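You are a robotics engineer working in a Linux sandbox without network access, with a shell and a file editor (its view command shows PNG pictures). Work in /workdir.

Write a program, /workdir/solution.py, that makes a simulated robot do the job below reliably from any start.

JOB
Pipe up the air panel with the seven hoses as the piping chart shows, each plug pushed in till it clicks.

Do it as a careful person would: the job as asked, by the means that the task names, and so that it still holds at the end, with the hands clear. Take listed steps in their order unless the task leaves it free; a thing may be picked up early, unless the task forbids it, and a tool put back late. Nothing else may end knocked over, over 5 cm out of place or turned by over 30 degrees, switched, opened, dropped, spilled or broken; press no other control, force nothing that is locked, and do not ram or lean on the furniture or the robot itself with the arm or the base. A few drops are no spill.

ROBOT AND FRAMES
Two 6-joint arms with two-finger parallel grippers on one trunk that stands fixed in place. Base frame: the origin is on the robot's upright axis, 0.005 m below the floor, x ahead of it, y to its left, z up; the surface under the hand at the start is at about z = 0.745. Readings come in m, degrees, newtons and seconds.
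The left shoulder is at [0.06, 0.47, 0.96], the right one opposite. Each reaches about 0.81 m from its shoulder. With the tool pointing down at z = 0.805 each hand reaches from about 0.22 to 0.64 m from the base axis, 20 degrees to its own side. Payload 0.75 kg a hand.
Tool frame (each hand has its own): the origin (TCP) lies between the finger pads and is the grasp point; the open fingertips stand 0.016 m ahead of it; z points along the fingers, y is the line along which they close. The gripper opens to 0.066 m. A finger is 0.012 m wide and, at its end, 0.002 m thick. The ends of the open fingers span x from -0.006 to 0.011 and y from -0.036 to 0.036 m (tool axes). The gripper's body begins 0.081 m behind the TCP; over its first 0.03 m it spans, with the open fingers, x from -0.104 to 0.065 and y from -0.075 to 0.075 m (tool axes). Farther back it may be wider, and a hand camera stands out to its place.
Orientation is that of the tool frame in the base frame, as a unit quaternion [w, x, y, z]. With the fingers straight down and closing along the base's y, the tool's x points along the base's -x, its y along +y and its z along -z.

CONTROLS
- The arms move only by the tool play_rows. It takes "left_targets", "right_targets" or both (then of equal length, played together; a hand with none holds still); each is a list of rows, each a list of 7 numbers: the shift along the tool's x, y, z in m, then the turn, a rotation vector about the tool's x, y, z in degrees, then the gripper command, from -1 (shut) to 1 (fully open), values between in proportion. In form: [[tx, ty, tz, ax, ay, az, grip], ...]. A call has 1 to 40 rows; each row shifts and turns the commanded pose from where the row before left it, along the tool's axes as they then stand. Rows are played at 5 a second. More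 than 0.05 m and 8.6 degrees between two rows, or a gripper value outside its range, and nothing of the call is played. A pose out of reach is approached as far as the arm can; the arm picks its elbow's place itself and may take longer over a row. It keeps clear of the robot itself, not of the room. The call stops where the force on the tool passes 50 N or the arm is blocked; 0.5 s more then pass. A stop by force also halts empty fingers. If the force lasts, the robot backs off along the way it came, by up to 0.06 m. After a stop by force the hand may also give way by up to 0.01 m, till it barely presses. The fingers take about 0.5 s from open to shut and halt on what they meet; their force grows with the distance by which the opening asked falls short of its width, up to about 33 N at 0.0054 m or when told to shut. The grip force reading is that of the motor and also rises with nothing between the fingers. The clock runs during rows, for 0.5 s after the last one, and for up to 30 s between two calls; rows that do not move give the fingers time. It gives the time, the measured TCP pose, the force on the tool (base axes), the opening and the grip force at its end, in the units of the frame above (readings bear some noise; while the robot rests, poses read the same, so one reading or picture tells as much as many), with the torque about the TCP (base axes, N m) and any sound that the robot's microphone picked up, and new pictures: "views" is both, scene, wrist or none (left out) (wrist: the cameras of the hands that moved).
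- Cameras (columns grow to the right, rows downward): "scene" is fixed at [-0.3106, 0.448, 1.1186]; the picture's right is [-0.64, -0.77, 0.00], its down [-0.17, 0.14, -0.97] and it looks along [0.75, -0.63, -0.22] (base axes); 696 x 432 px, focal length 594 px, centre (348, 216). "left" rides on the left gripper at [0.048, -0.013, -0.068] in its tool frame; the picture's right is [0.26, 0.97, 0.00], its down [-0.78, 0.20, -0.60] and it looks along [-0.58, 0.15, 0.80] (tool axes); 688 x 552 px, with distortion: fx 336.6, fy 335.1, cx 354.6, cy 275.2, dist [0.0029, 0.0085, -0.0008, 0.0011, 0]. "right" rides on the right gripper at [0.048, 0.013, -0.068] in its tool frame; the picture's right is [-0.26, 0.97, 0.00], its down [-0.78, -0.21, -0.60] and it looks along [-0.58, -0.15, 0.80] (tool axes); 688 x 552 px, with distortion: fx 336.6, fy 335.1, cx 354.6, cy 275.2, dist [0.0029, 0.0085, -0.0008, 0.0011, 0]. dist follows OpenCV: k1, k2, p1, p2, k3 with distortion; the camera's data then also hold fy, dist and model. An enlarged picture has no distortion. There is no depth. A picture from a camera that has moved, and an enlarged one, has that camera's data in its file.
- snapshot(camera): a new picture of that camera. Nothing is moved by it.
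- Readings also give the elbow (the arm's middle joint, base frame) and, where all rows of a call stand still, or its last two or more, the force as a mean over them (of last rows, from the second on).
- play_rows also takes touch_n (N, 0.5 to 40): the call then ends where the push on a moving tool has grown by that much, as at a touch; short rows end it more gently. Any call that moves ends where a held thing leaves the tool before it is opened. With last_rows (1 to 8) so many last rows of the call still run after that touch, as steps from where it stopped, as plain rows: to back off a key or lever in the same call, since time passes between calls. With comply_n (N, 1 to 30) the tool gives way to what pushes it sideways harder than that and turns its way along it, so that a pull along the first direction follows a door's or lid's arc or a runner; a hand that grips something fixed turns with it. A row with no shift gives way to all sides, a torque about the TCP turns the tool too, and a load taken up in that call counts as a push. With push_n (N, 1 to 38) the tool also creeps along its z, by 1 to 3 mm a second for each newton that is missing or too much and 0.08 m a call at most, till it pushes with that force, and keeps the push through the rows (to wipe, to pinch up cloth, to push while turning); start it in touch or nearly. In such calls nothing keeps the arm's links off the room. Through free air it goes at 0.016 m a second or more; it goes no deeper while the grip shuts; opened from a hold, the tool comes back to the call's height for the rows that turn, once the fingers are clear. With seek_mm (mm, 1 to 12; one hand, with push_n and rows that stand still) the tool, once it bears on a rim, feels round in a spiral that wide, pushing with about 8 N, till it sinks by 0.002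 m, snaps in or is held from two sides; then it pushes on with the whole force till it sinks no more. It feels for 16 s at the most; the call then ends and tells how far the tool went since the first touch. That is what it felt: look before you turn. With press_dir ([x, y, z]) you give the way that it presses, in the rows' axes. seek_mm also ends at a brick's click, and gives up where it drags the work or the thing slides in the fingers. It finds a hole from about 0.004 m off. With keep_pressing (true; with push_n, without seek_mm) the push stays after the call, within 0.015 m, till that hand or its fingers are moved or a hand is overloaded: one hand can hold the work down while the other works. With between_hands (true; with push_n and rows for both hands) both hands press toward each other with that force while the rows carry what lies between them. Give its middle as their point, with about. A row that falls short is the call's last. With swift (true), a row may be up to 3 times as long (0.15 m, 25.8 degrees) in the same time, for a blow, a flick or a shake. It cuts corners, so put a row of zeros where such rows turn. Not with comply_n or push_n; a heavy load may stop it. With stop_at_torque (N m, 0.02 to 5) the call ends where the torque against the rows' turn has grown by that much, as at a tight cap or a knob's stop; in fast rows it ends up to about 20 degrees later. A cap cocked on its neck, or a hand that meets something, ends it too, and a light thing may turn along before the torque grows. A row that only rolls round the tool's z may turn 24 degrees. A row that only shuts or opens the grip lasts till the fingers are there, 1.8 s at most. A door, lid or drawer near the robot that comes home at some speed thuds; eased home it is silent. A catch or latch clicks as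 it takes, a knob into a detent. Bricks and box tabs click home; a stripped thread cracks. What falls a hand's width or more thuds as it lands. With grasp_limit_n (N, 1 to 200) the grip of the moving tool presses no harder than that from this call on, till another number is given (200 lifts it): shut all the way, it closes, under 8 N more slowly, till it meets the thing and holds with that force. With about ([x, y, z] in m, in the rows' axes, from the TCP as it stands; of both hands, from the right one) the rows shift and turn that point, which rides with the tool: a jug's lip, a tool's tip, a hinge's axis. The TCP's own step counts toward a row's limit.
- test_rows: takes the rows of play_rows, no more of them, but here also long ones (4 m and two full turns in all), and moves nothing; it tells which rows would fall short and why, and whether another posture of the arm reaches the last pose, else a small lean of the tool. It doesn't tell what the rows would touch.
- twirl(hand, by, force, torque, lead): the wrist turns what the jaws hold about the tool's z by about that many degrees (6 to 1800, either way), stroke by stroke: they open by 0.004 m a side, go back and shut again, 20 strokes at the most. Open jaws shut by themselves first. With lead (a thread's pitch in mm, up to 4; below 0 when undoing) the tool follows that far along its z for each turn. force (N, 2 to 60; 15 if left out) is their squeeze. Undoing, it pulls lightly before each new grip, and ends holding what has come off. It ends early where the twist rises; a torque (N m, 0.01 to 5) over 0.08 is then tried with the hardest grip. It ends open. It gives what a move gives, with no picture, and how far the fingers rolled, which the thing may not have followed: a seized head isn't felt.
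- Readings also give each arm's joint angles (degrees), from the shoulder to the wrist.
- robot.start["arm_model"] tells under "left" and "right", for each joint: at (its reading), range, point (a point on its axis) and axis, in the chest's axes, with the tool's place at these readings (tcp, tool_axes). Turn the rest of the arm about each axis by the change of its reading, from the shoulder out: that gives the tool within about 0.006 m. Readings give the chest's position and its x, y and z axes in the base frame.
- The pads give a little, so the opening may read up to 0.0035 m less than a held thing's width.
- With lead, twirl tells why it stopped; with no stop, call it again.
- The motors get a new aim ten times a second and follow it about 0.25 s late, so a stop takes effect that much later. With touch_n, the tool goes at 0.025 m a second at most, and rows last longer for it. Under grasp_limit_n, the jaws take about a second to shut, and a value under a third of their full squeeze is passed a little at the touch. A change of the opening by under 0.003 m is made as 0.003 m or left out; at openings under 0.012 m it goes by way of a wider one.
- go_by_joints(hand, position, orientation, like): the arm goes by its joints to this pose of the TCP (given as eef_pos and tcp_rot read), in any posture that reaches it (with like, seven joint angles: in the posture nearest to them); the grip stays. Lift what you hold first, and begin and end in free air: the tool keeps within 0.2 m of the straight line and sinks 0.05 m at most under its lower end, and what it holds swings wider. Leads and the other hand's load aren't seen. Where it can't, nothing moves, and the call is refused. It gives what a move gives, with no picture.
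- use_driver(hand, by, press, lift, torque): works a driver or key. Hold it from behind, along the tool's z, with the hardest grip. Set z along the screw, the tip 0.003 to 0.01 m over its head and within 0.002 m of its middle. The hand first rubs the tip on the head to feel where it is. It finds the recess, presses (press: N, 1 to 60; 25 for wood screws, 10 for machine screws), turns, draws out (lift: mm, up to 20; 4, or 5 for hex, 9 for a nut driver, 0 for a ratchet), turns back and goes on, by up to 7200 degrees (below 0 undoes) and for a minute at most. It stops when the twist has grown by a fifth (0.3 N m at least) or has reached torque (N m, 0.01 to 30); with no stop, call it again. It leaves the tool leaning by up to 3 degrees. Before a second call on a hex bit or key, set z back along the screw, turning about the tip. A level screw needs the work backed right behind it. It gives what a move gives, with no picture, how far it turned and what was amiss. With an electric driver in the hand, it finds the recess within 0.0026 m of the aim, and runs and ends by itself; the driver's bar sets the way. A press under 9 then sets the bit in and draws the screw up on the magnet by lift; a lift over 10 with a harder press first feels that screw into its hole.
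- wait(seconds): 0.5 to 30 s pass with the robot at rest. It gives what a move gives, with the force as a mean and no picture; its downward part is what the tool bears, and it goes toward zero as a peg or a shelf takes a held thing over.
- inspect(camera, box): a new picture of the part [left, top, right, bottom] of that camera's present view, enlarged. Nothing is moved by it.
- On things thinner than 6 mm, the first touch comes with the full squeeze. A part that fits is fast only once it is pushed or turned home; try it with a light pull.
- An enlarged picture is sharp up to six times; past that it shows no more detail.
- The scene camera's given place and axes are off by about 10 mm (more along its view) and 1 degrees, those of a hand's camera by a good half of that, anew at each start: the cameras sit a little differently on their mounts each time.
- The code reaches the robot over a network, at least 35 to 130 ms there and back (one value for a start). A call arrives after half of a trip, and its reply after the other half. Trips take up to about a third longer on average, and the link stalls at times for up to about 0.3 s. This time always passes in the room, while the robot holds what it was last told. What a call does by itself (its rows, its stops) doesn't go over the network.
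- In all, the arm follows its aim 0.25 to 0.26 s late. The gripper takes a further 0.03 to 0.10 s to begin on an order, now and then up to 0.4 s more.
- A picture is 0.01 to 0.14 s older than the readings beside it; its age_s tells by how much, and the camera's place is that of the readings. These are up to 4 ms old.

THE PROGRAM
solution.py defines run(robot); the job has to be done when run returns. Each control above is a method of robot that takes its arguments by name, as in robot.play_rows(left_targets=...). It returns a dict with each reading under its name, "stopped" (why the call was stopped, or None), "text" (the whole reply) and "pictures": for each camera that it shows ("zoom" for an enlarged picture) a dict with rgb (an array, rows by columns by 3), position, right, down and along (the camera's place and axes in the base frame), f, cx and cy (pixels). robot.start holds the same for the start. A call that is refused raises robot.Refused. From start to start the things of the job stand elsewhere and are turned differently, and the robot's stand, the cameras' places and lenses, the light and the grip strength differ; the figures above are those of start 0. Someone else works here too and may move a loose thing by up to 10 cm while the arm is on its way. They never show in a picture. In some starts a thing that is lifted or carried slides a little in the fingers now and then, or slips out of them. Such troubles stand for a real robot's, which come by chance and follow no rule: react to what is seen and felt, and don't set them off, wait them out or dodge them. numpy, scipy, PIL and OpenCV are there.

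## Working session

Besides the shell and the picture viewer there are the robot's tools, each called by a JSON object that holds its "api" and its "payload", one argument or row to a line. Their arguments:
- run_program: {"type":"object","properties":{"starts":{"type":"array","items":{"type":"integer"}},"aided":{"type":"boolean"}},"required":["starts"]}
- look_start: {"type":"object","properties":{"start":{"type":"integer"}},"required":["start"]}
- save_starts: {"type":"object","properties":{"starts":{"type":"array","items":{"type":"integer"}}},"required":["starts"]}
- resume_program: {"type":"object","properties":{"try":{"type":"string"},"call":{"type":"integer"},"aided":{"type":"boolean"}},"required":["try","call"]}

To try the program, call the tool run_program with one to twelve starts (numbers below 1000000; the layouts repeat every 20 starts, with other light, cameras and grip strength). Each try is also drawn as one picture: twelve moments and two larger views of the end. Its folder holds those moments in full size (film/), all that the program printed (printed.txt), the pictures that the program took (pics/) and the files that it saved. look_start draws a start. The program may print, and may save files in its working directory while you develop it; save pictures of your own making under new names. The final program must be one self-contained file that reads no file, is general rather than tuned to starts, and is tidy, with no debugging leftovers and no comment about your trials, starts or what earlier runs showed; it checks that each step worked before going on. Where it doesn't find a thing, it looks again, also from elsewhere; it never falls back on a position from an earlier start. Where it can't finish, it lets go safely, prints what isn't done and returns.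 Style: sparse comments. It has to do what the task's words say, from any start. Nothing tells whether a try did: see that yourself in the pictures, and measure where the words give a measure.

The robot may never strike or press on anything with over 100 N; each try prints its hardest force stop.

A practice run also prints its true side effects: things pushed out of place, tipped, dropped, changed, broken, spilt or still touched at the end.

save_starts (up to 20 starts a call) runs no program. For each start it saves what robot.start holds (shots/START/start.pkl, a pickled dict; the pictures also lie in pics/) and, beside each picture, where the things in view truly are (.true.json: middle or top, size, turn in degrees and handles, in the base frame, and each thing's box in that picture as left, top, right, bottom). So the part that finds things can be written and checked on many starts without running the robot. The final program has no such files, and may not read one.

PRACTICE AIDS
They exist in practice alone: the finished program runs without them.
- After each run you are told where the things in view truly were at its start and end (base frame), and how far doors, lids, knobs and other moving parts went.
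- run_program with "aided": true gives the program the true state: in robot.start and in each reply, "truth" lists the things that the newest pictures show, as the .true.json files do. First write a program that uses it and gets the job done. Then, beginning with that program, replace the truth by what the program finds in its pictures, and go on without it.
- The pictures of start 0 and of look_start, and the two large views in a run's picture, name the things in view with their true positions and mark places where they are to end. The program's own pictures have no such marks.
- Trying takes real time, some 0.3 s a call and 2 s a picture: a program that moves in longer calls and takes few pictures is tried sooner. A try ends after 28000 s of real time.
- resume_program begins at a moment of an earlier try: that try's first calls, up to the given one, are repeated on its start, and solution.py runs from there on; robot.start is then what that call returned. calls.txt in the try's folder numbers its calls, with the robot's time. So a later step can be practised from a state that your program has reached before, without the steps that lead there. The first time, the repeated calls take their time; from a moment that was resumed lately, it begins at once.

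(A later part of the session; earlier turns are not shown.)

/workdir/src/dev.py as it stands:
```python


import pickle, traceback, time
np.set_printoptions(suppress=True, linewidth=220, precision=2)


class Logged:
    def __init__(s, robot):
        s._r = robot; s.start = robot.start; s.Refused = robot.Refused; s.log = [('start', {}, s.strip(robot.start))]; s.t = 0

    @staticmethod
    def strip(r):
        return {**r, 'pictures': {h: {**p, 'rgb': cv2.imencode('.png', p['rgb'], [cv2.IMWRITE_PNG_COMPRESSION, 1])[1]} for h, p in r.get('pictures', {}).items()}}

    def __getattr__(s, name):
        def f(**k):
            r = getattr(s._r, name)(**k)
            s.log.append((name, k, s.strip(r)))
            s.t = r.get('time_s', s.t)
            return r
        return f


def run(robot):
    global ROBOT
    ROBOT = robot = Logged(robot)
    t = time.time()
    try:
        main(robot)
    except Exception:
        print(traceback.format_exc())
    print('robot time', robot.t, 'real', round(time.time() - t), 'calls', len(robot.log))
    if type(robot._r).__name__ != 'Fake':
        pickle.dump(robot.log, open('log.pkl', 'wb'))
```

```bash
        """Find which ends belong together, from the hoses' courses and from what was known before."""
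        ends, cost = [e for e in self.ends if e.colour == colour], self.hose_cost(colour)
        ways = [self.trace(end, ends, cost) for end in ends]
        price = np.full((count, count), 0.6 * NO_WAY)
        for (i, a), (j, b) in itertools.combinations(enumerate(ends), 2):
            price[i, j] = min(ways[i].get(b, (NO_WAY,))[0], ways[j].get(a, (NO_WAY,))[0])
            if a.port is not None and b.port is not None:
                price[i, j] = 1000
            for old in before:
                if old.colour == colour and old.mate:
                    shifts = norm(np.array([old.centre - a.centre, old.mate.centre - b.centre])[:, :2])
                    price[i, j] -= min(old.sure, 15) / np.prod(1 + (shifts / 0.04) ** 2)
        ranked = sorted((sum(price[p] for p in pairs), pairs) for pairs in matchings(list(range(count))))
        for pair in ranked[0][1]:
            sure = min([value for value, pairs in ranked if pair not in pairs] + [np.inf]) - ranked[0][0]
            for i, j in (pair, pair[::-1]):
                if i < len(ends):
                    end = ends[i]
                    end.mate, end.sure = ends[j] if j < len(ends) else None, sure
                    end.path = ways[i].get(end.mate, ways[i][None])[1]
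                    end.tag = getattr(end, 'tag', '') + ' p%.0f s%.0f' % (price[pair], min(sure, 99))  # dbg

    def identify(self):
        before, self.ends, counts = self.ends, [], {}
        for colour in COLOURS:
            ports = [port for c, *pair in CHART if c == colour for port in pair]
            empty = sum(port not in self.filled for port in ports)
            held = [self.in_port(port) for port in ports if port in self.filled and PARTNER[port] not in self.filled]
            self.ends += self.find_plugs(colour, empty) + held
            counts[colour] = empty + len(held)
        for colour in COLOURS:
            if any(end.colour == colour for end in self.ends):
                self.pair(colour, counts[colour], before)
        self.clutter = np.maximum(self.scores.max(0), ~self.area)
        for end in self.loose():
            self.paint(self.clutter, end, 24 * MM, 2.5 * MM, 1)
        for port in self.filled:
            stub = End(None, self.panel.mouth(port) - 0.022 * self.panel.inward, self.panel.par[3])
            self.paint(self.clutter, stub, 0.024, 7 * MM, 1)
        return len(self.ends) == sum(counts.values())

    def loose(self):
        return [end for end in self.ends if end.port is None]

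    def crowding(self, centre, angle, inner, outer, field=None):
        """How much lies where the fingers come down, so many millimetres to either side."""
        strip = np.arange(inner, outer + 0.1, 1.5)
        spots = laid_out(patch(np.arange(-10, 5, 2), np.r_[strip, -strip]), centre, angle)
        return np.sort(self.sample(self.clutter if field is None else field, spots, 1.0), -1)[..., -3:].mean(-1)
E
cat > src/g_job.py <<'E'


class Trouble(Exception):
    """A step has not worked; the hand is to let go and the table to be looked at again."""


def need(ok, what):
    if not ok:
        raise Trouble(what)


def grip_point(centre, R, radius):
    """TCP place for taking a lying round thing as deep as the table allows."""
    p = centre - R @ [1 * MM, 0, 12 * MM]
    lowest = p[..., 2] + (R[..., 2, :] @ fingers(2 * radius).reshape(-1, 3).T).min(-1)
    return p + R[..., 2] * (np.maximum(0, centre[..., 2] - radius - lowest) / R[..., 2, 2])[..., None]


def usual_roll(arm, point):
    return -arm.side * np.clip(30 - 90 * point[1] * arm.side, 0, 30)


class Planner:
    """Chooses the next plug, its port, the arm and how the hand is to lean."""

    PITCHES, ROLLS = np.array([10, 15, 20, 25, 30]), np.array([0, -8, 8, -15, 15])
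    BODY = np.array([[x, y, -0.081] for x in (-0.03, 0.065) for y in (-0.075, 0.075)] + [[0.07, 0, -0.05]])

    def __init__(self, arms, panel, table):
        self.arms, self.panel, self.table = arms, panel, table
        self.bad_spots, self.bad_pushes = [], []
        self.pushes = {(arm, port): self.push_costs(arm, port) for arm in arms for port in PARTNER}
        self.shadows = {port: self.half_loop(colour, port) for colour, *pair in CHART for port in pair}

    @staticmethod
    def reach(arm, p, R):
        room = arm.chain.solve(p, R)[1]
        return np.where(room > 0.06, (np.maximum(0, 0.35 - room) / 0.25) ** 2, np.inf)

    def push_costs(self, arm, port):
        point = self.table.seat(port)
        pitch, roll = (v.ravel() for v in np.meshgrid(self.PITCHES, -arm.side * np.arange(0, 41, 8), indexing="ij"))
        R = tool_axes(np.degrees(self.panel.par[3]), pitch, roll)
        cost = self.reach(arm, point - 0.012 * R[..., 2], R) + ((roll - usual_roll(arm, point)) / 15) ** 2
        lever = abs(np.cross(point - arm.chain.shoulder, self.panel.inward)[2])
        return cost.reshape(len(self.PITCHES), -1).min(1) + (max(0, lever - 0.4) / 0.07) ** 2

    def half_loop(self, colour, port):
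        """Where the hose from this port will come to lie."""
        a, b = (self.table.seat(p) - FERRULE_END * self.panel.inward for p in (port, PARTNER[port]))
        t = np.linspace(0, 1, 41)[:, None]
        loops = (a + (b - a) * t * t * (3 - 2 * t)
                 - np.arange(0.05, 0.3, 0.005)[:, None, None] * 3 * t * (1 - t) * self.panel.inward)
        best = np.abs(norm(np.diff(loops, axis=1)).sum(1) - LENGTHS[colour]).argmin()
        return np.vstack([self.table.seat(port), loops[best, :21]])[:, :2]

    def shade(self, port, points):
        gap = norm(points[..., None, :2] - self.shadows[port]).min(-1)
        return np.exp(-(gap / 0.022) ** 2)

    def grip_costs(self, arm, centre, R, radius):
        p = grip_point(centre, R, radius)
        hand = np.vstack([fingers(0.024).reshape(-1, 3), self.BODY])
        x, y, z = np.moveaxis(self.panel.local(p[..., None, :] + hand @ np.swapaxes(R, -1, -2)), -1, 0)
        hits = (x > -0.022) & (y < 0.06) & (y > -0.72) & (z < np.where(y > -0.03, 0.05, 0.02))
        return np.where(hits.any(-1), np.inf, self.reach(arm, p, R))

    def ways(self, centre, angle, port):
        """The best way for each arm to take a plug lying like this to the port: (cost, arm, pitch, roll)."""
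        pitch, roll = (v.ravel() for v in np.meshgrid(self.PITCHES, self.ROLLS, indexing="ij"))
        R = tool_axes(np.degrees(angle), pitch, roll)
        for arm in self.arms:
            cost = np.repeat(self.pushes[arm, port], len(self.ROLLS)) + 1.5 * self.bad_pushes.count((arm, port))
            if np.isfinite(cost).any():
                cost = cost + self.grip_costs(arm, centre, R, SLEEVE_R) + (roll / 11) ** 2 + ((pitch - 15) / 14) ** 2
                yield cost.min(), arm, pitch[cost.argmin()], roll[cost.argmin()]

    def ports(self):
        """For each loose plug, the ports that it may go to and what each would cost."""
        table, out = self.table, []
        for colour in COLOURS:
            ends = [e for e in table.ends if e.colour == colour]
            begun = [e for e in ends if e.port is not None]
            out += [(e.mate, PARTNER[e.port], 12 * max(0.0, 1 - e.sure / 10)) for e in begun if e.mate]
            hoses = []
            for end in ends:
                if end.port is None and end.mate not in begun and not any(end in hose for hose in hoses):
                    hoses.append([end] + [end.mate] * bool(end.mate))
            hoses.sort(key=lambda hose: -np.mean([e.centre[1] for e in hose]))
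            pairs = [pair for c, *pair in CHART if c == colour and not any(p in table.filled for p in pair)]
            for hose, pair in zip(hoses, pairs):
                hose.sort(key=lambda e: -e.centre[1])
                for (i, end), (j, port) in itertools.product(enumerate(hose), enumerate(pair)):
                    span = norm(table.seat(port) - hose[-1 - i].centre) / LENGTHS[colour]
                    out.append((end, port, 0.6 + 0.8 * (i != j) + 2.5 * len(begun) + 4 * max(0, span - 0.65)))
        return out

    def failures(self, point):
        return sum(norm(spot - point) < 0.015 for spot in self.bad_spots)

    def choose(self):
        """(plug, port, way); the way is None where the plug has to be laid elsewhere first."""
        table, options, direct = self.table, [], set()
        for plug, port, cost in self.ports():
            others = np.array([e.centre for e in table.loose() if e is not plug]).reshape(-1, 3)
            way = min(self.ways(plug.centre, plug.angle, port), key=lambda w: w[0], default=(np.inf,))
            near, wide = table.crowding(plug.centre, plug.angle, 10, 14), table.crowding(plug.centre, plug.angle, 15, 20)
            cost += 2 * self.failures(plug.centre) + norm(table.seat(port) - plug.centre)
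            if near < 0.4 and way[0] < 7:
                direct.add(plug)
                cost += 0.3 * way[0] + 3 * near + 0.5 * wide + 3 * self.shade(port, others).sum()
                options.append((cost, plug, port, way[1:]))
            else:
                options.append((cost + (5 if way[0] < 7 else 1), plug, port, None))
        options = [o for o in options if o[3] or o[1] not in direct or self.failures(o[1].centre)]
        print('  options', [(round(float(o[0]), 1), o[1].colour[0], o[2], bool(o[3])) for o in sorted(options, key=lambda o: o[0])[:5]])  # dbg
        return min(options, key=lambda o: o[0])[1:] if options else None

    def handle(self, plug):
        """The clearest place to take hold of a plug or of its hose: (arm, point, axes, radius)."""
        places = [(plug.along(d), plug.angle, SLEEVE_R, 10, abs(d) * 60) for d in (0, -7 * MM, 7 * MM)]
        for k in range(4, 44, 2):
            dx, dy = plug.path[k - 3] - plug.path[k + 3]
            point = np.r_[plug.path[k], self.panel.table + HOSE_R]
            places += [(point, np.arctan2(dy, dx) + turn, HOSE_R, 6, 1 + k / 15 + turn / 4) for turn in (0, np.pi)]
        pitch, roll = (v.ravel() for v in np.meshgrid([0, 10, 20, 30], [0, -8, 8]))
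        options = []
        for point, angle, radius, inner, cost in places:
            cost += (12 * self.table.crowding(point, angle, inner, inner + 5) + 3 * self.failures(point)
                     + self.table.crowding(point, angle, inner + 6, inner + 12))
            R = tool_axes(np.degrees(angle), pitch, roll)
            for arm in self.arms:
                costs = cost + self.grip_costs(arm, point, R, radius) + (pitch / 20) ** 2 + (roll / 8) ** 2
                options.append((costs.min(), arm, point, R[costs.argmin()], radius))
        best = min(options, key=lambda o: o[0])
        need(np.isfinite(best[0]), "no hold within reach")
        return best[1:]

    def free_spot(self, plug, port, arm, point, R, radius):
        """Where to lay what is held so that the plug can be taken to its port: (point, axes)."""
        table, by_hose = self.table, radius < SLEEVE_R
        field = table.clutter.copy()
        table.paint(field, plug, 27 * MM, 9 * MM, 0)
        cv2.polylines(field, [np.int32((plug.path[:45] - table.corner[:2])[:, ::-1] / MM)], False, 0, 8)
        field = np.maximum(field, ~table.area)
        gaps = ndi.distance_transform_edt(field < 0.4) * MM
        turn = wrap(self.panel.par[3] - plug.angle)
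        turned = rot(UP * (np.clip(turn, -0.7, 0.7) if by_hose else turn))
        span = np.arange(-0.3, 0.301, 0.012)
        centres = plug.centre + np.c_[patch(span, span) / MM, np.zeros(len(span) ** 2)]
        points = centres + turned @ (point - plug.centre)
        travel = points - point
        cost = (6 * np.maximum(0, 1 - table.sample(gaps, centres) / 0.03) + 8 * np.maximum(0, 0.035 - norm(travel)) / 0.035
                + (20 if by_hose else 4) * norm(travel) + 40 * np.maximum(0, self.panel.local(centres)[:, 0] + 0.09)
                + 100 * np.maximum(0, -0.26 - self.panel.local(centres)[:, 0])
                + 0.7 * sum(self.shade(p, centres) for p in PARTNER if p not in table.filled and p != port))
        if by_hose:
            line = point + np.linspace(0.1, 1, 12)[:, None, None] * travel
            cost += 3 * (1 + unit(travel) @ unit(plug.centre - point)) + 6 * (table.sample(gaps, line) < 8 * MM).mean(0)
        if PARTNER[port] in table.filled:
            cost += 100 * np.maximum(0, norm(centres - table.seat(PARTNER[port])) - 0.75 * LENGTHS[plug.colour])
        cost += self.grip_costs(arm, points, np.tile(turned @ R, (len(points), 1, 1)), radius)
        best = np.argsort(cost)[:400:4]
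        angle = plug.angle + rotvec(turned)[2]
        later = [min([w[0] for w in self.ways(centres[k], angle, port)] + [8 + 30 * norm(centres[k] - table.seat(port))])
                 for k in best]
        k = best[np.argmin(cost[best] + later)]
        need(np.isfinite(cost[k]), "no free spot within reach")
        return points[k], turned @ R


class Job:
    def __init__(self, arms, panel, survey):
        self.arms, self.panel, self.table = arms, panel, Table(panel)
        self.planner = Planner(arms, panel, self.table)
        self.table.take(survey)
        self.stale = set(self.stations(panel.mouth(13)[1] - 0.08, panel.mouth(0)[1] + 0.08)) - set(survey)

    @staticmethod
    def stations(low, high):
        return [y for y in STATIONS if low - 0.085 < y < high + 0.085]

    def disturb(self, *points):
        y = np.concatenate([np.atleast_2d(p)[:, 1] for p in points])
        self.stale |= set(self.stations(y.min() - 0.02, y.max() + 0.02))

    def look(self, everywhere=False):
        table = self.table
        if everywhere:
            self.disturb(self.panel.world(np.array([[0, 0.12, 0], [0, -0.78, 0]])))
        table.take(overlook(self.arms, self.stale))
        self.stale = set()
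        print('  shown', {p: round(float(table.shows_plug(p)), 2) for p in table.filled if table.shows_plug(p) < .8})  # dbg
        for port in [p for p in table.filled if table.shows_plug(p) < 0.2]:
            del table.filled[port]
        if not table.identify() and not everywhere:
            self.look(True)

    def measure_loose(self, arm, plug, R):
        """Look closely at a lying plug: its middle and its heading."""
        need(arm.move(grip_point(plug.centre, R, SLEEVE_R) + 0.045 * UP, R, 0.7, views="wrist"), "can't get over the plug")
        view = arm.zoom(arm.view(), plug.centre, 3)
        centre, axis, quality = fit_sleeve(view, plug.colour, plug.centre, rot(UP * plug.angle),
                                           np.array([0.005, 0.005, 0.003, 0.03, 0.15]), self.panel.scale, 5 * MM)
        print('  loose', (centre - plug.centre) * 1000, 'turn', round(np.degrees(wrap(np.arctan2(axis[1], axis[0]) - plug.angle)), 1), 'tilt', round(axis[2] * 57, 1), 'q', round(quality, 2)); draw(view, 'a')  # dbg
        need(quality > 0.5 and norm((centre - plug.centre)[:2]) < 8 * MM, "the plug isn't where it was")
        return centre, np.arctan2(axis[1], axis[0])

    def seize(self, arm, point, R, radius, opening):
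        p = grip_point(point, R, radius)
        arm.set_opening(opening)
        need(arm.approach(p + 0.012 * UP, R, -UP, within=1 * MM) < 3 * MM, "can't come down on it")
        need(arm.advance(p - arm.pose()[0] - UP * (0.5 if radius > HOSE_R else 2.5) * MM), "something is in the way")
        print('  down', (arm.pose()[0] - p) * 1000, end=' ')  # dbg
        arm.set_opening(0)
        need(arm.send([arm.cmd]), "stopped while gripping")
        print('width', arm.opening)  # dbg
        need(2 * radius - 4.5 * MM < arm.opening < 2 * radius + 2 * MM, "the fingers don't hold the right thing")

    def measure_held(self, arm, colour, hold):
        """Where the plug sits in the fingers: its middle and axis in tool axes, and the picture used."""
        p, R = arm.pose()
        centre, axis = p + R @ hold[0], R @ hold[1]
        view = arm.zoom(arm.view(), centre + 6 * MM * axis, 3)
        frame = np.array([axis, R[:, 1], np.cross(axis, R[:, 1])]).T
        for search in (4 * MM, 9 * MM):
            c, a, quality = fit_sleeve(view, colour, centre, frame, np.array([0.004, 0.0002, 0.002, 0.08, 0.005]),
                                       self.panel.scale, search)
            if quality > 0.5:
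                break
        hold = R.T @ (c - p), R.T @ a
        print('  hold', hold[0] * 1000, 'pitch', np.degrees(np.arctan2(hold[1][2], -hold[1][0])).round(1), 'q', round(quality, 2), arm.opening); draw(view, 'h')  # dbg
        need(quality > 0.4 and arm.opening > 9 * MM, "the plug isn't seen in the fingers")
        return hold, view

    def let_go(self, arm, width=0.022):
        arm.set_opening(max(width, arm.opening + 6 * MM))
        arm.send([arm.cmd, arm.cmd])
        p, R = arm.pose()
        arm.move(p - 0.06 * R[:, 2], R, 0.5)

    def carry(self, arm, p, R, height):
        """Take what is held over to a pose at the given height, and let it down there."""
        here, axes = arm.pose()
        if here[2] < height - 5 * MM:
            need(arm.move(np.r_[here[:2], height], axes, 0.4), "lost it while lifting")
        need(arm.move(np.r_[p[:2], height], R, 0.45, straight=True), "lost it on the way")
        need(arm.move(p, R, 0.3), "stopped while lowering it")

    def go_over(self, arm, point, R):
        arm.other.park()
        arm.set_opening(0.03)
        need(arm.move(point - 0.12 * R[:, 2] + 0.02 * UP, R), "can't get there")

    def lay_clear(self, plug, port):
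        """Move a plug that is hemmed in or out of reach to a better place."""
        arm, point, R, radius = self.planner.handle(plug)
        self.planner.bad_spots.append(point)
        target, axes = self.planner.free_spot(plug, port, arm, point, R, radius)
        print('  shift', arm.name, point * 1000, radius, '->', target * 1000, np.degrees(rotvec(axes @ R.T))[2].round())  # dbg
        self.disturb(plug.centre, plug.path, target)
        self.go_over(arm, point, R)
        if radius > HOSE_R:
            point = point + self.measure_loose(arm, plug, R)[0] - plug.centre
        else:
            need(arm.move(grip_point(point, R, radius) + 0.045 * UP, R, 0.7), "can't get over the hose")
        self.seize(arm, point, R, radius, 2 * radius + 9 * MM)
        height = self.panel.table + (0.075 if radius > HOSE_R else 0.036)
        self.carry(arm, grip_point(target, axes, radius) + 3 * MM * UP, axes, height)
        self.let_go(arm, 2 * radius + 8 * MM)

    def connect(self, plug, port, arm, pitch, roll):
        self.disturb(plug.centre, plug.path, self.table.seat(port))
        self.planner.bad_spots.append(plug.centre)
        R = tool_axes(np.degrees(plug.angle), pitch, roll)
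        self.go_over(arm, plug.centre, R)
        centre, angle = self.measure_loose(arm, plug, R)
        R = tool_axes(np.degrees(angle), pitch, roll)
        roomy = self.table.crowding(plug.centre, plug.angle, 15, 18) < 0.3
        self.seize(arm, centre, R, SLEEVE_R * self.panel.scale, 0.025 if roomy else 0.021)
        p, R = arm.pose()
        hold = R.T @ (centre - p) * [1, 0, 1], unit(R.T @ heading(angle) * [1, 0, 1])
        height = self.panel.table + 0.085
        need(arm.move(np.r_[p[:2], height], R, 0.4, views="wrist"), "lost the plug while lifting")
        try:
            Insertion(self, arm, plug.colour, port, self.measure_held(arm, plug.colour, hold)[0]).run(height)
        except Trouble:
            if arm.opening > 9 * MM:
                self.carry(arm, p + 3 * MM * UP, R, height)
            raise
        self.planner.bad_spots.pop()
        self.table.filled[port] = plug.colour
        plug.centre = self.table.in_port(port).centre
        self.let_go(arm)

    def run(self):
        for _ in range(50):
            self.look()
            snap(self)  # dbg
            if len(self.table.filled) == len(PARTNER):
                break
            choice = self.planner.choose()
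            if choice is None:
                break
            plug, port, way = choice
            print('STEP', STEPS[0], ROBOT.t, 'call', len(ROBOT.log), plug.colour, plug.centre[:2] * 1000, round(np.degrees(plug.angle)), 'to', port, self.table.seat(port)[:2] * 1000, way and (way[0].name, int(way[1]), int(way[2])), plug.tag)  # dbg
            try:
                if way:
                    self.connect(plug, port, *way)
                else:
                    self.lay_clear(plug, port)
            except Trouble as trouble:
                print(f"Trying again: {trouble}")
                print('  ', [a.reply['stopped'] for a in self.arms])  # dbg
                for arm in self.arms:
                    if arm.pose()[0][2] < self.panel.table + 0.1:
                        self.let_go(arm)
                self.disturb(plug.centre - [0, 0.1, 0], plug.centre + [0, 0.1, 0])


class Insertion:
    """Brings a held plug to its port, finds the bore and pushes till it clicks."""

    OFFSETS = np.array([(0, 0), (0, -2.4), (0, 2.4), (2.4, 0), (-2.4, 0), (2.4, -3), (-2.4, -3), (2.4, 3), (-2.4, 3),
                        (0, -5), (0, 5)]) * MM
    WAIST_TORQUE = 9.2

    def __init__(self, job, arm, colour, port, hold):
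        self.job, self.arm, self.colour, self.port, self.hold = job, arm, colour, port, hold
        self.panel, self.axes = job.panel, rot(UP * job.panel.par[3])
        self.mouth, self.roll = job.panel.mouth(port), 0.0

    def tip(self):
        """The stem's end against the mouth: depth, across and up."""
        p, R = self.arm.pose()
        return (p + R @ (self.hold[0] + self.hold[1] * STEM_END * self.panel.scale) - self.mouth) @ self.axes

    def pose(self, depth, offset=(0, 0)):
        centre, axis = self.hold
        across = unit(np.array([0, 1.0, 0]) - axis * axis[1])
        R = self.axes @ rot([np.radians(self.roll), 0, 0]) @ np.array([axis, across, np.cross(axis, across)])
        return self.mouth + self.axes @ [depth - STEM_END * self.panel.scale, *offset] - R @ centre, R

    def choose_roll(self):
        """Also checks that the plug sits well enough in the fingers."""
        (x, _, z), axis = self.hold
        costs = {}
        for self.roll in -self.arm.side * np.arange(0.0, 43, 6):
            costs[self.roll] = (Planner.reach(self.arm, *self.pose(0.014))
                                + ((self.roll - usual_roll(self.arm, self.mouth)) / 15) ** 2)
        self.roll = min(costs, key=costs.get)
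        need(np.isfinite(costs[self.roll]) and 0.03 < axis[2] < 0.65 and -7 * MM < x < 8 * MM and z < 15.5 * MM,
             "the plug sits badly in the fingers")

    def aim(self):
        arm, inward = self.arm, self.panel.inward
        need(arm.approach(*self.pose(-9 * MM), inward, within=2 * MM, views="wrist") < 6 * MM, "can't get before the port")
        self.hold, view = self.job.measure_held(arm, self.colour, self.hold)
        seen = fit_bore(view, self.panel.mouth(self.port), inward, self.panel.scale)
        print('  roll', self.roll, 'bore', None if seen is None else (seen - self.panel.mouth(self.port)) @ self.axes * 1000); draw(view, 'b')  # dbg
        if seen is not None:
            self.mouth = seen
        self.choose_roll()

    def press(self, force, depth, offset):
        """Command as far beyond a pose as the joints give under this force. Where the first joint
        would give too much, it is eased by leaning on the bore's wall."""
        arm, inward, across = self.arm, self.axes[:, 0], self.axes[:, 1]
        point = self.mouth + inward * 7 * MM
        along, sideways = (np.cross(point - arm.chain.shoulder, way)[2] for way in (inward, across))
        excess = force * along - np.clip(force * along, -self.WAIST_TORQUE, self.WAIST_TORQUE)
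        goal = arm.goal(*self.pose(depth, offset))
        need(goal is not None, "the port is out of reach")
        bend = arm.bend(force * inward - excess / sideways * across, point)
        done = arm.send(arm.sweep(goal + arm.lead * [0, 1, 1, 1, 1, 1] + bend, 0.3))
        print('   F', force, self.tip() * 1000, arm.reply[arm.name + '_force'], 'click' * arm.clicked, (arm.reply['stopped'] or '')[:60])  # dbg
        return done

    def ease(self):
        self.arm.send(self.arm.sweep(self.arm.q, 0.6))

    def back_off(self):
        self.ease()
        self.arm.move(*self.pose(-7 * MM, self.tip()[1:]), 0.2)

    def enter(self, offset):
        arm = self.arm
        need(arm.approach(*self.pose(-1.5 * MM, offset), self.panel.inward, 6 * MM) < 3 * MM, "can't line the plug up")
        print('  peck', offset * 1000, self.tip() * 1000, end=' ')  # dbg
        need(arm.advance(self.panel.inward * (5.5 * MM - self.tip()[0]), 4), "stopped at the port")
        touch = self.tip()
        print(touch * 1000)  # dbg
        self.press(7, touch[0] + 1 * MM, touch[1:])
        tip = self.tip()
        return norm(tip[1:] - offset) < 4 * MM and (tip[0] > 6.5 * MM or tip[0] > touch[0] + 2 * MM)

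    def seat(self):
        offset = self.tip()[1:]
        for force in (13, 17, 21, 25, 29, 33, 37):
            if self.arm.clicked or not self.press(force, min(self.tip()[0] + 2 * MM, 0.014), offset):
                break
        return self.arm.clicked

    def run(self, height):
        self.choose_roll()
        self.job.carry(self.arm, *self.pose(-0.022), height)
        self.arm.clicked, pushes = False, 0
        for k, offset in enumerate(self.OFFSETS):
            if k % 3 == 0:
                self.aim()
            if self.enter(offset):
                if self.seat():
                    return self.ease()
                pushes += 1
            self.back_off()
            if pushes == 2:
                break
        self.job.planner.bad_pushes.append((self.arm, self.port))
        self.arm.move(*self.pose(-0.022), 0.3)
        raise Trouble("the plug doesn't go in")


def main(robot):
    arms = [Arm(robot, "left"), Arm(robot, "right")]
    arms[0].other, arms[1].other = arms[::-1]
    panel, filled = Panel(arms), {}
    survey = calibrate(arms, panel)
    print('panel', panel.par * [1000, 1000, 1000, 57.3, 100])  # dbg
    if survey:
        job = Job(arms, panel, survey)
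        job.run()
        filled = job.table.filled
    for arm in arms:
        arm.park()
    for colour, a, b in CHART:
        if a not in filled or b not in filled:
            print(f"Not done: the {colour} hose from {PORTS[a]} to {PORTS[b]}")
E
sed -i 's/^BEVEL, BORE_R = 0.45 \* MM, 3.7 \* MM/BEVEL, BORE_R, HOSE_R = 0.45 * MM, 3.7 * MM, 2 * MM/' src/a_base.py
cat > src/y_dbg.py <<'E'


STEPS = [0, 0]
def draw(view, name):
    if not hasattr(view, 'dbg'): return
    im = view.rgb[..., ::-1].copy()
    for u in view.dbg[0]: cv2.circle(im, tuple(np.clip(u, -999, 9999).round().astype(int)), 1, (0, 0, 255), -1)
    for u in view.dbg[1]: cv2.circle(im, tuple(np.clip(u, -999, 9999).round().astype(int)), 1, (0, 255, 0), -1)
    STEPS[1] += 1
    cv2.imwrite('d%02d_%d%s.jpg' % (STEPS[0], STEPS[1], name), im)
def snap(job):
    STEPS[0] += 1; STEPS[1] = 0
    T = job.table
    cv2.imwrite('map%02d.png' % STEPS[0], map_picture(T, T.ends, [e.path for e in T.ends if e.path is not None]))
E
cat > build.sh <<'E'
cd /workdir; cat src/a_base.py src/b_arm.py src/c_panel.py src/d_plug.py src/e_cal.py src/f_table.py src/g_job.py src/y_dbg.py src/y_map.py src/dev.py > solution.py
E
sh build.sh; cat > /tmp/t.py <<'E'
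import sys,os; sys.path.insert(0,'/workdir'); os.chdir('/tmp')
from off import *
g=source('a_base','b_arm','c_panel','d_plug','e_cal','f_table','g_job','y_dbg','y_map')
from scipy import ndimage as ndi
for s in map(int,sys.argv[1:]):
    arms,panel,views=state(g,s); t=time.time()
    for a in arms:
        d=ndi.label(a.blind)[0]; a.blind=(d>0)&np.isin(d,d[-3])
    J=g['Job'](arms,panel,views); t1=time.time(); ok=J.table.identify(); t2=time.time()
    print(s,ok,'sure',min(e.sure for e in J.table.ends).round(1),J.stale)
    plug,port,way=J.planner.choose(); t3=time.time()
    h=J.planner.handle(plug); t4=time.time(); sp=J.planner.free_spot(plug,port,*h)
    print('  ',way and (way[0].name,way[1:]),h[1],h[3],sp[0],'t',np.diff([t,t1,t2,t3,t4,time.time()]).round(1))
    bad=[(e.colour,e.centre[:2].round(2).tolist(),p,round(min(w[0] for w in J.planner.ways(e.centre,e.angle,p)),1)) for e,p,c in J.planner.ports()]
    print('   hard',[b for b in bad if b[-1]>4])
E
python /tmp/t.py 0 3 5 7 9 11 2>&1 | sed 's/np.float64//g;s/np.int64//g'
```

```text
0 True sure 83.8 set()
  options [(0.7, 'b', 8, True), (0.7, 'b', 0, True), (1.1, 'y', 6, True), (1.3, 'g', 11, True), (1.6, 'g', 11, True)]
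   ('right', ((15), (0))) [ 0.466 -0.246  0.755] 0.0066 [ 0.43  -0.21   0.755] t [0.7 2.7 0.2 0.5 0.8]
   hard []
3 True sure 81.7 set()
  options [(1.2, 'y', 6, True), (1.3, 'y', 5, True), (1.6, 'b', 8, True), (1.9, 'y', 2, True), (2.1, 'y', 4, True)]
   ('right', ((20), (8))) [ 0.475 -0.051  0.737] 0.002 [ 0.439 -0.065  0.737] t [0.7 2.6 0.2 0.6 0.9]
   hard [('blue', [0.45, -0.14], 3, (inf)), ('blue', [0.48, -0.22], 3, (inf))]
5 True sure 9.1 set()
  options [(0.8, 'y', 6, True), (0.9, 'y', 5, True), (1.6, 'g', 11, True), (1.9, 'y', 5, True), (2.0, 'y', 9, True)]
   ('left', ((15), (0))) [0.413 0.1   0.744] 0.0066 [0.449 0.1   0.744] t [0.7 3.3 0.2 0.5 0.8]
   hard []
7 True sure 36.1 set()
  options [(0.9, 'y', 2, True), (1.0, 'y', 9, True), (1.6, 'y', 2, True), (1.6, 'y', 6, True), (1.8, 'y', 9, True)]
   ('left', ((15), (0))) [0.518 0.27  0.736] 0.0066 [0.458 0.271 0.736] t [0.7 3.  0.2 0.5 0.8]
   hard [('blue', [0.49, -0.11], 3, (inf)), ('blue', [0.48, -0.15], 3, (inf)), ('yellow', [0.54, -0.02], 5, (5.2)), ('yellow', [0.54, -0.02], 6, (8.4))]
9 True sure 8.5 set()
  options [(1.0, 'b', 0, True), (1.7, 'g', 11, False), (1.8, 'b', 8, True), (2.4, 'y', 5, True), (2.7, 'g', 13, False)]
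   ('left', ((10), (0))) [0.387 0.357 0.748] 0.0066 [0.291 0.261 0.748] t [0.7 3.1 0.2 0.5 0.8]
   hard [('yellow', [0.54, -0.05], 7, (inf)), ('yellow', [0.54, -0.05], 9, (5.3)), ('yellow', [0.48, -0.09], 7, (inf)), ('yellow', [0.48, -0.09], 9, (4.4)), ('green', [0.55, 0.08], 11, (inf)), ('green', [0.55, 0.08], 13, (inf)), ('green', [0.51, 0.0], 11, (5.5)), ('green', [0.51, 0.0], 13, (inf))]
11 True sure 55.0 set()
  options [(1.4, 'b', 1, True), (1.6, 'g', 13, True), (1.6, 'y', 6, True), (1.7, 'b', 1, True), (1.7, 'y', 5, True)]
   ('left', ((15), (0))) [0.52  0.109 0.749] 0.0066 [0.412 0.157 0.749] t [0.6 3.  0.3 0.6 0.8]
   hard [('blue', [0.49, -0.07], 3, (4.2)), ('blue', [0.48, -0.12], 3, (inf))]
```

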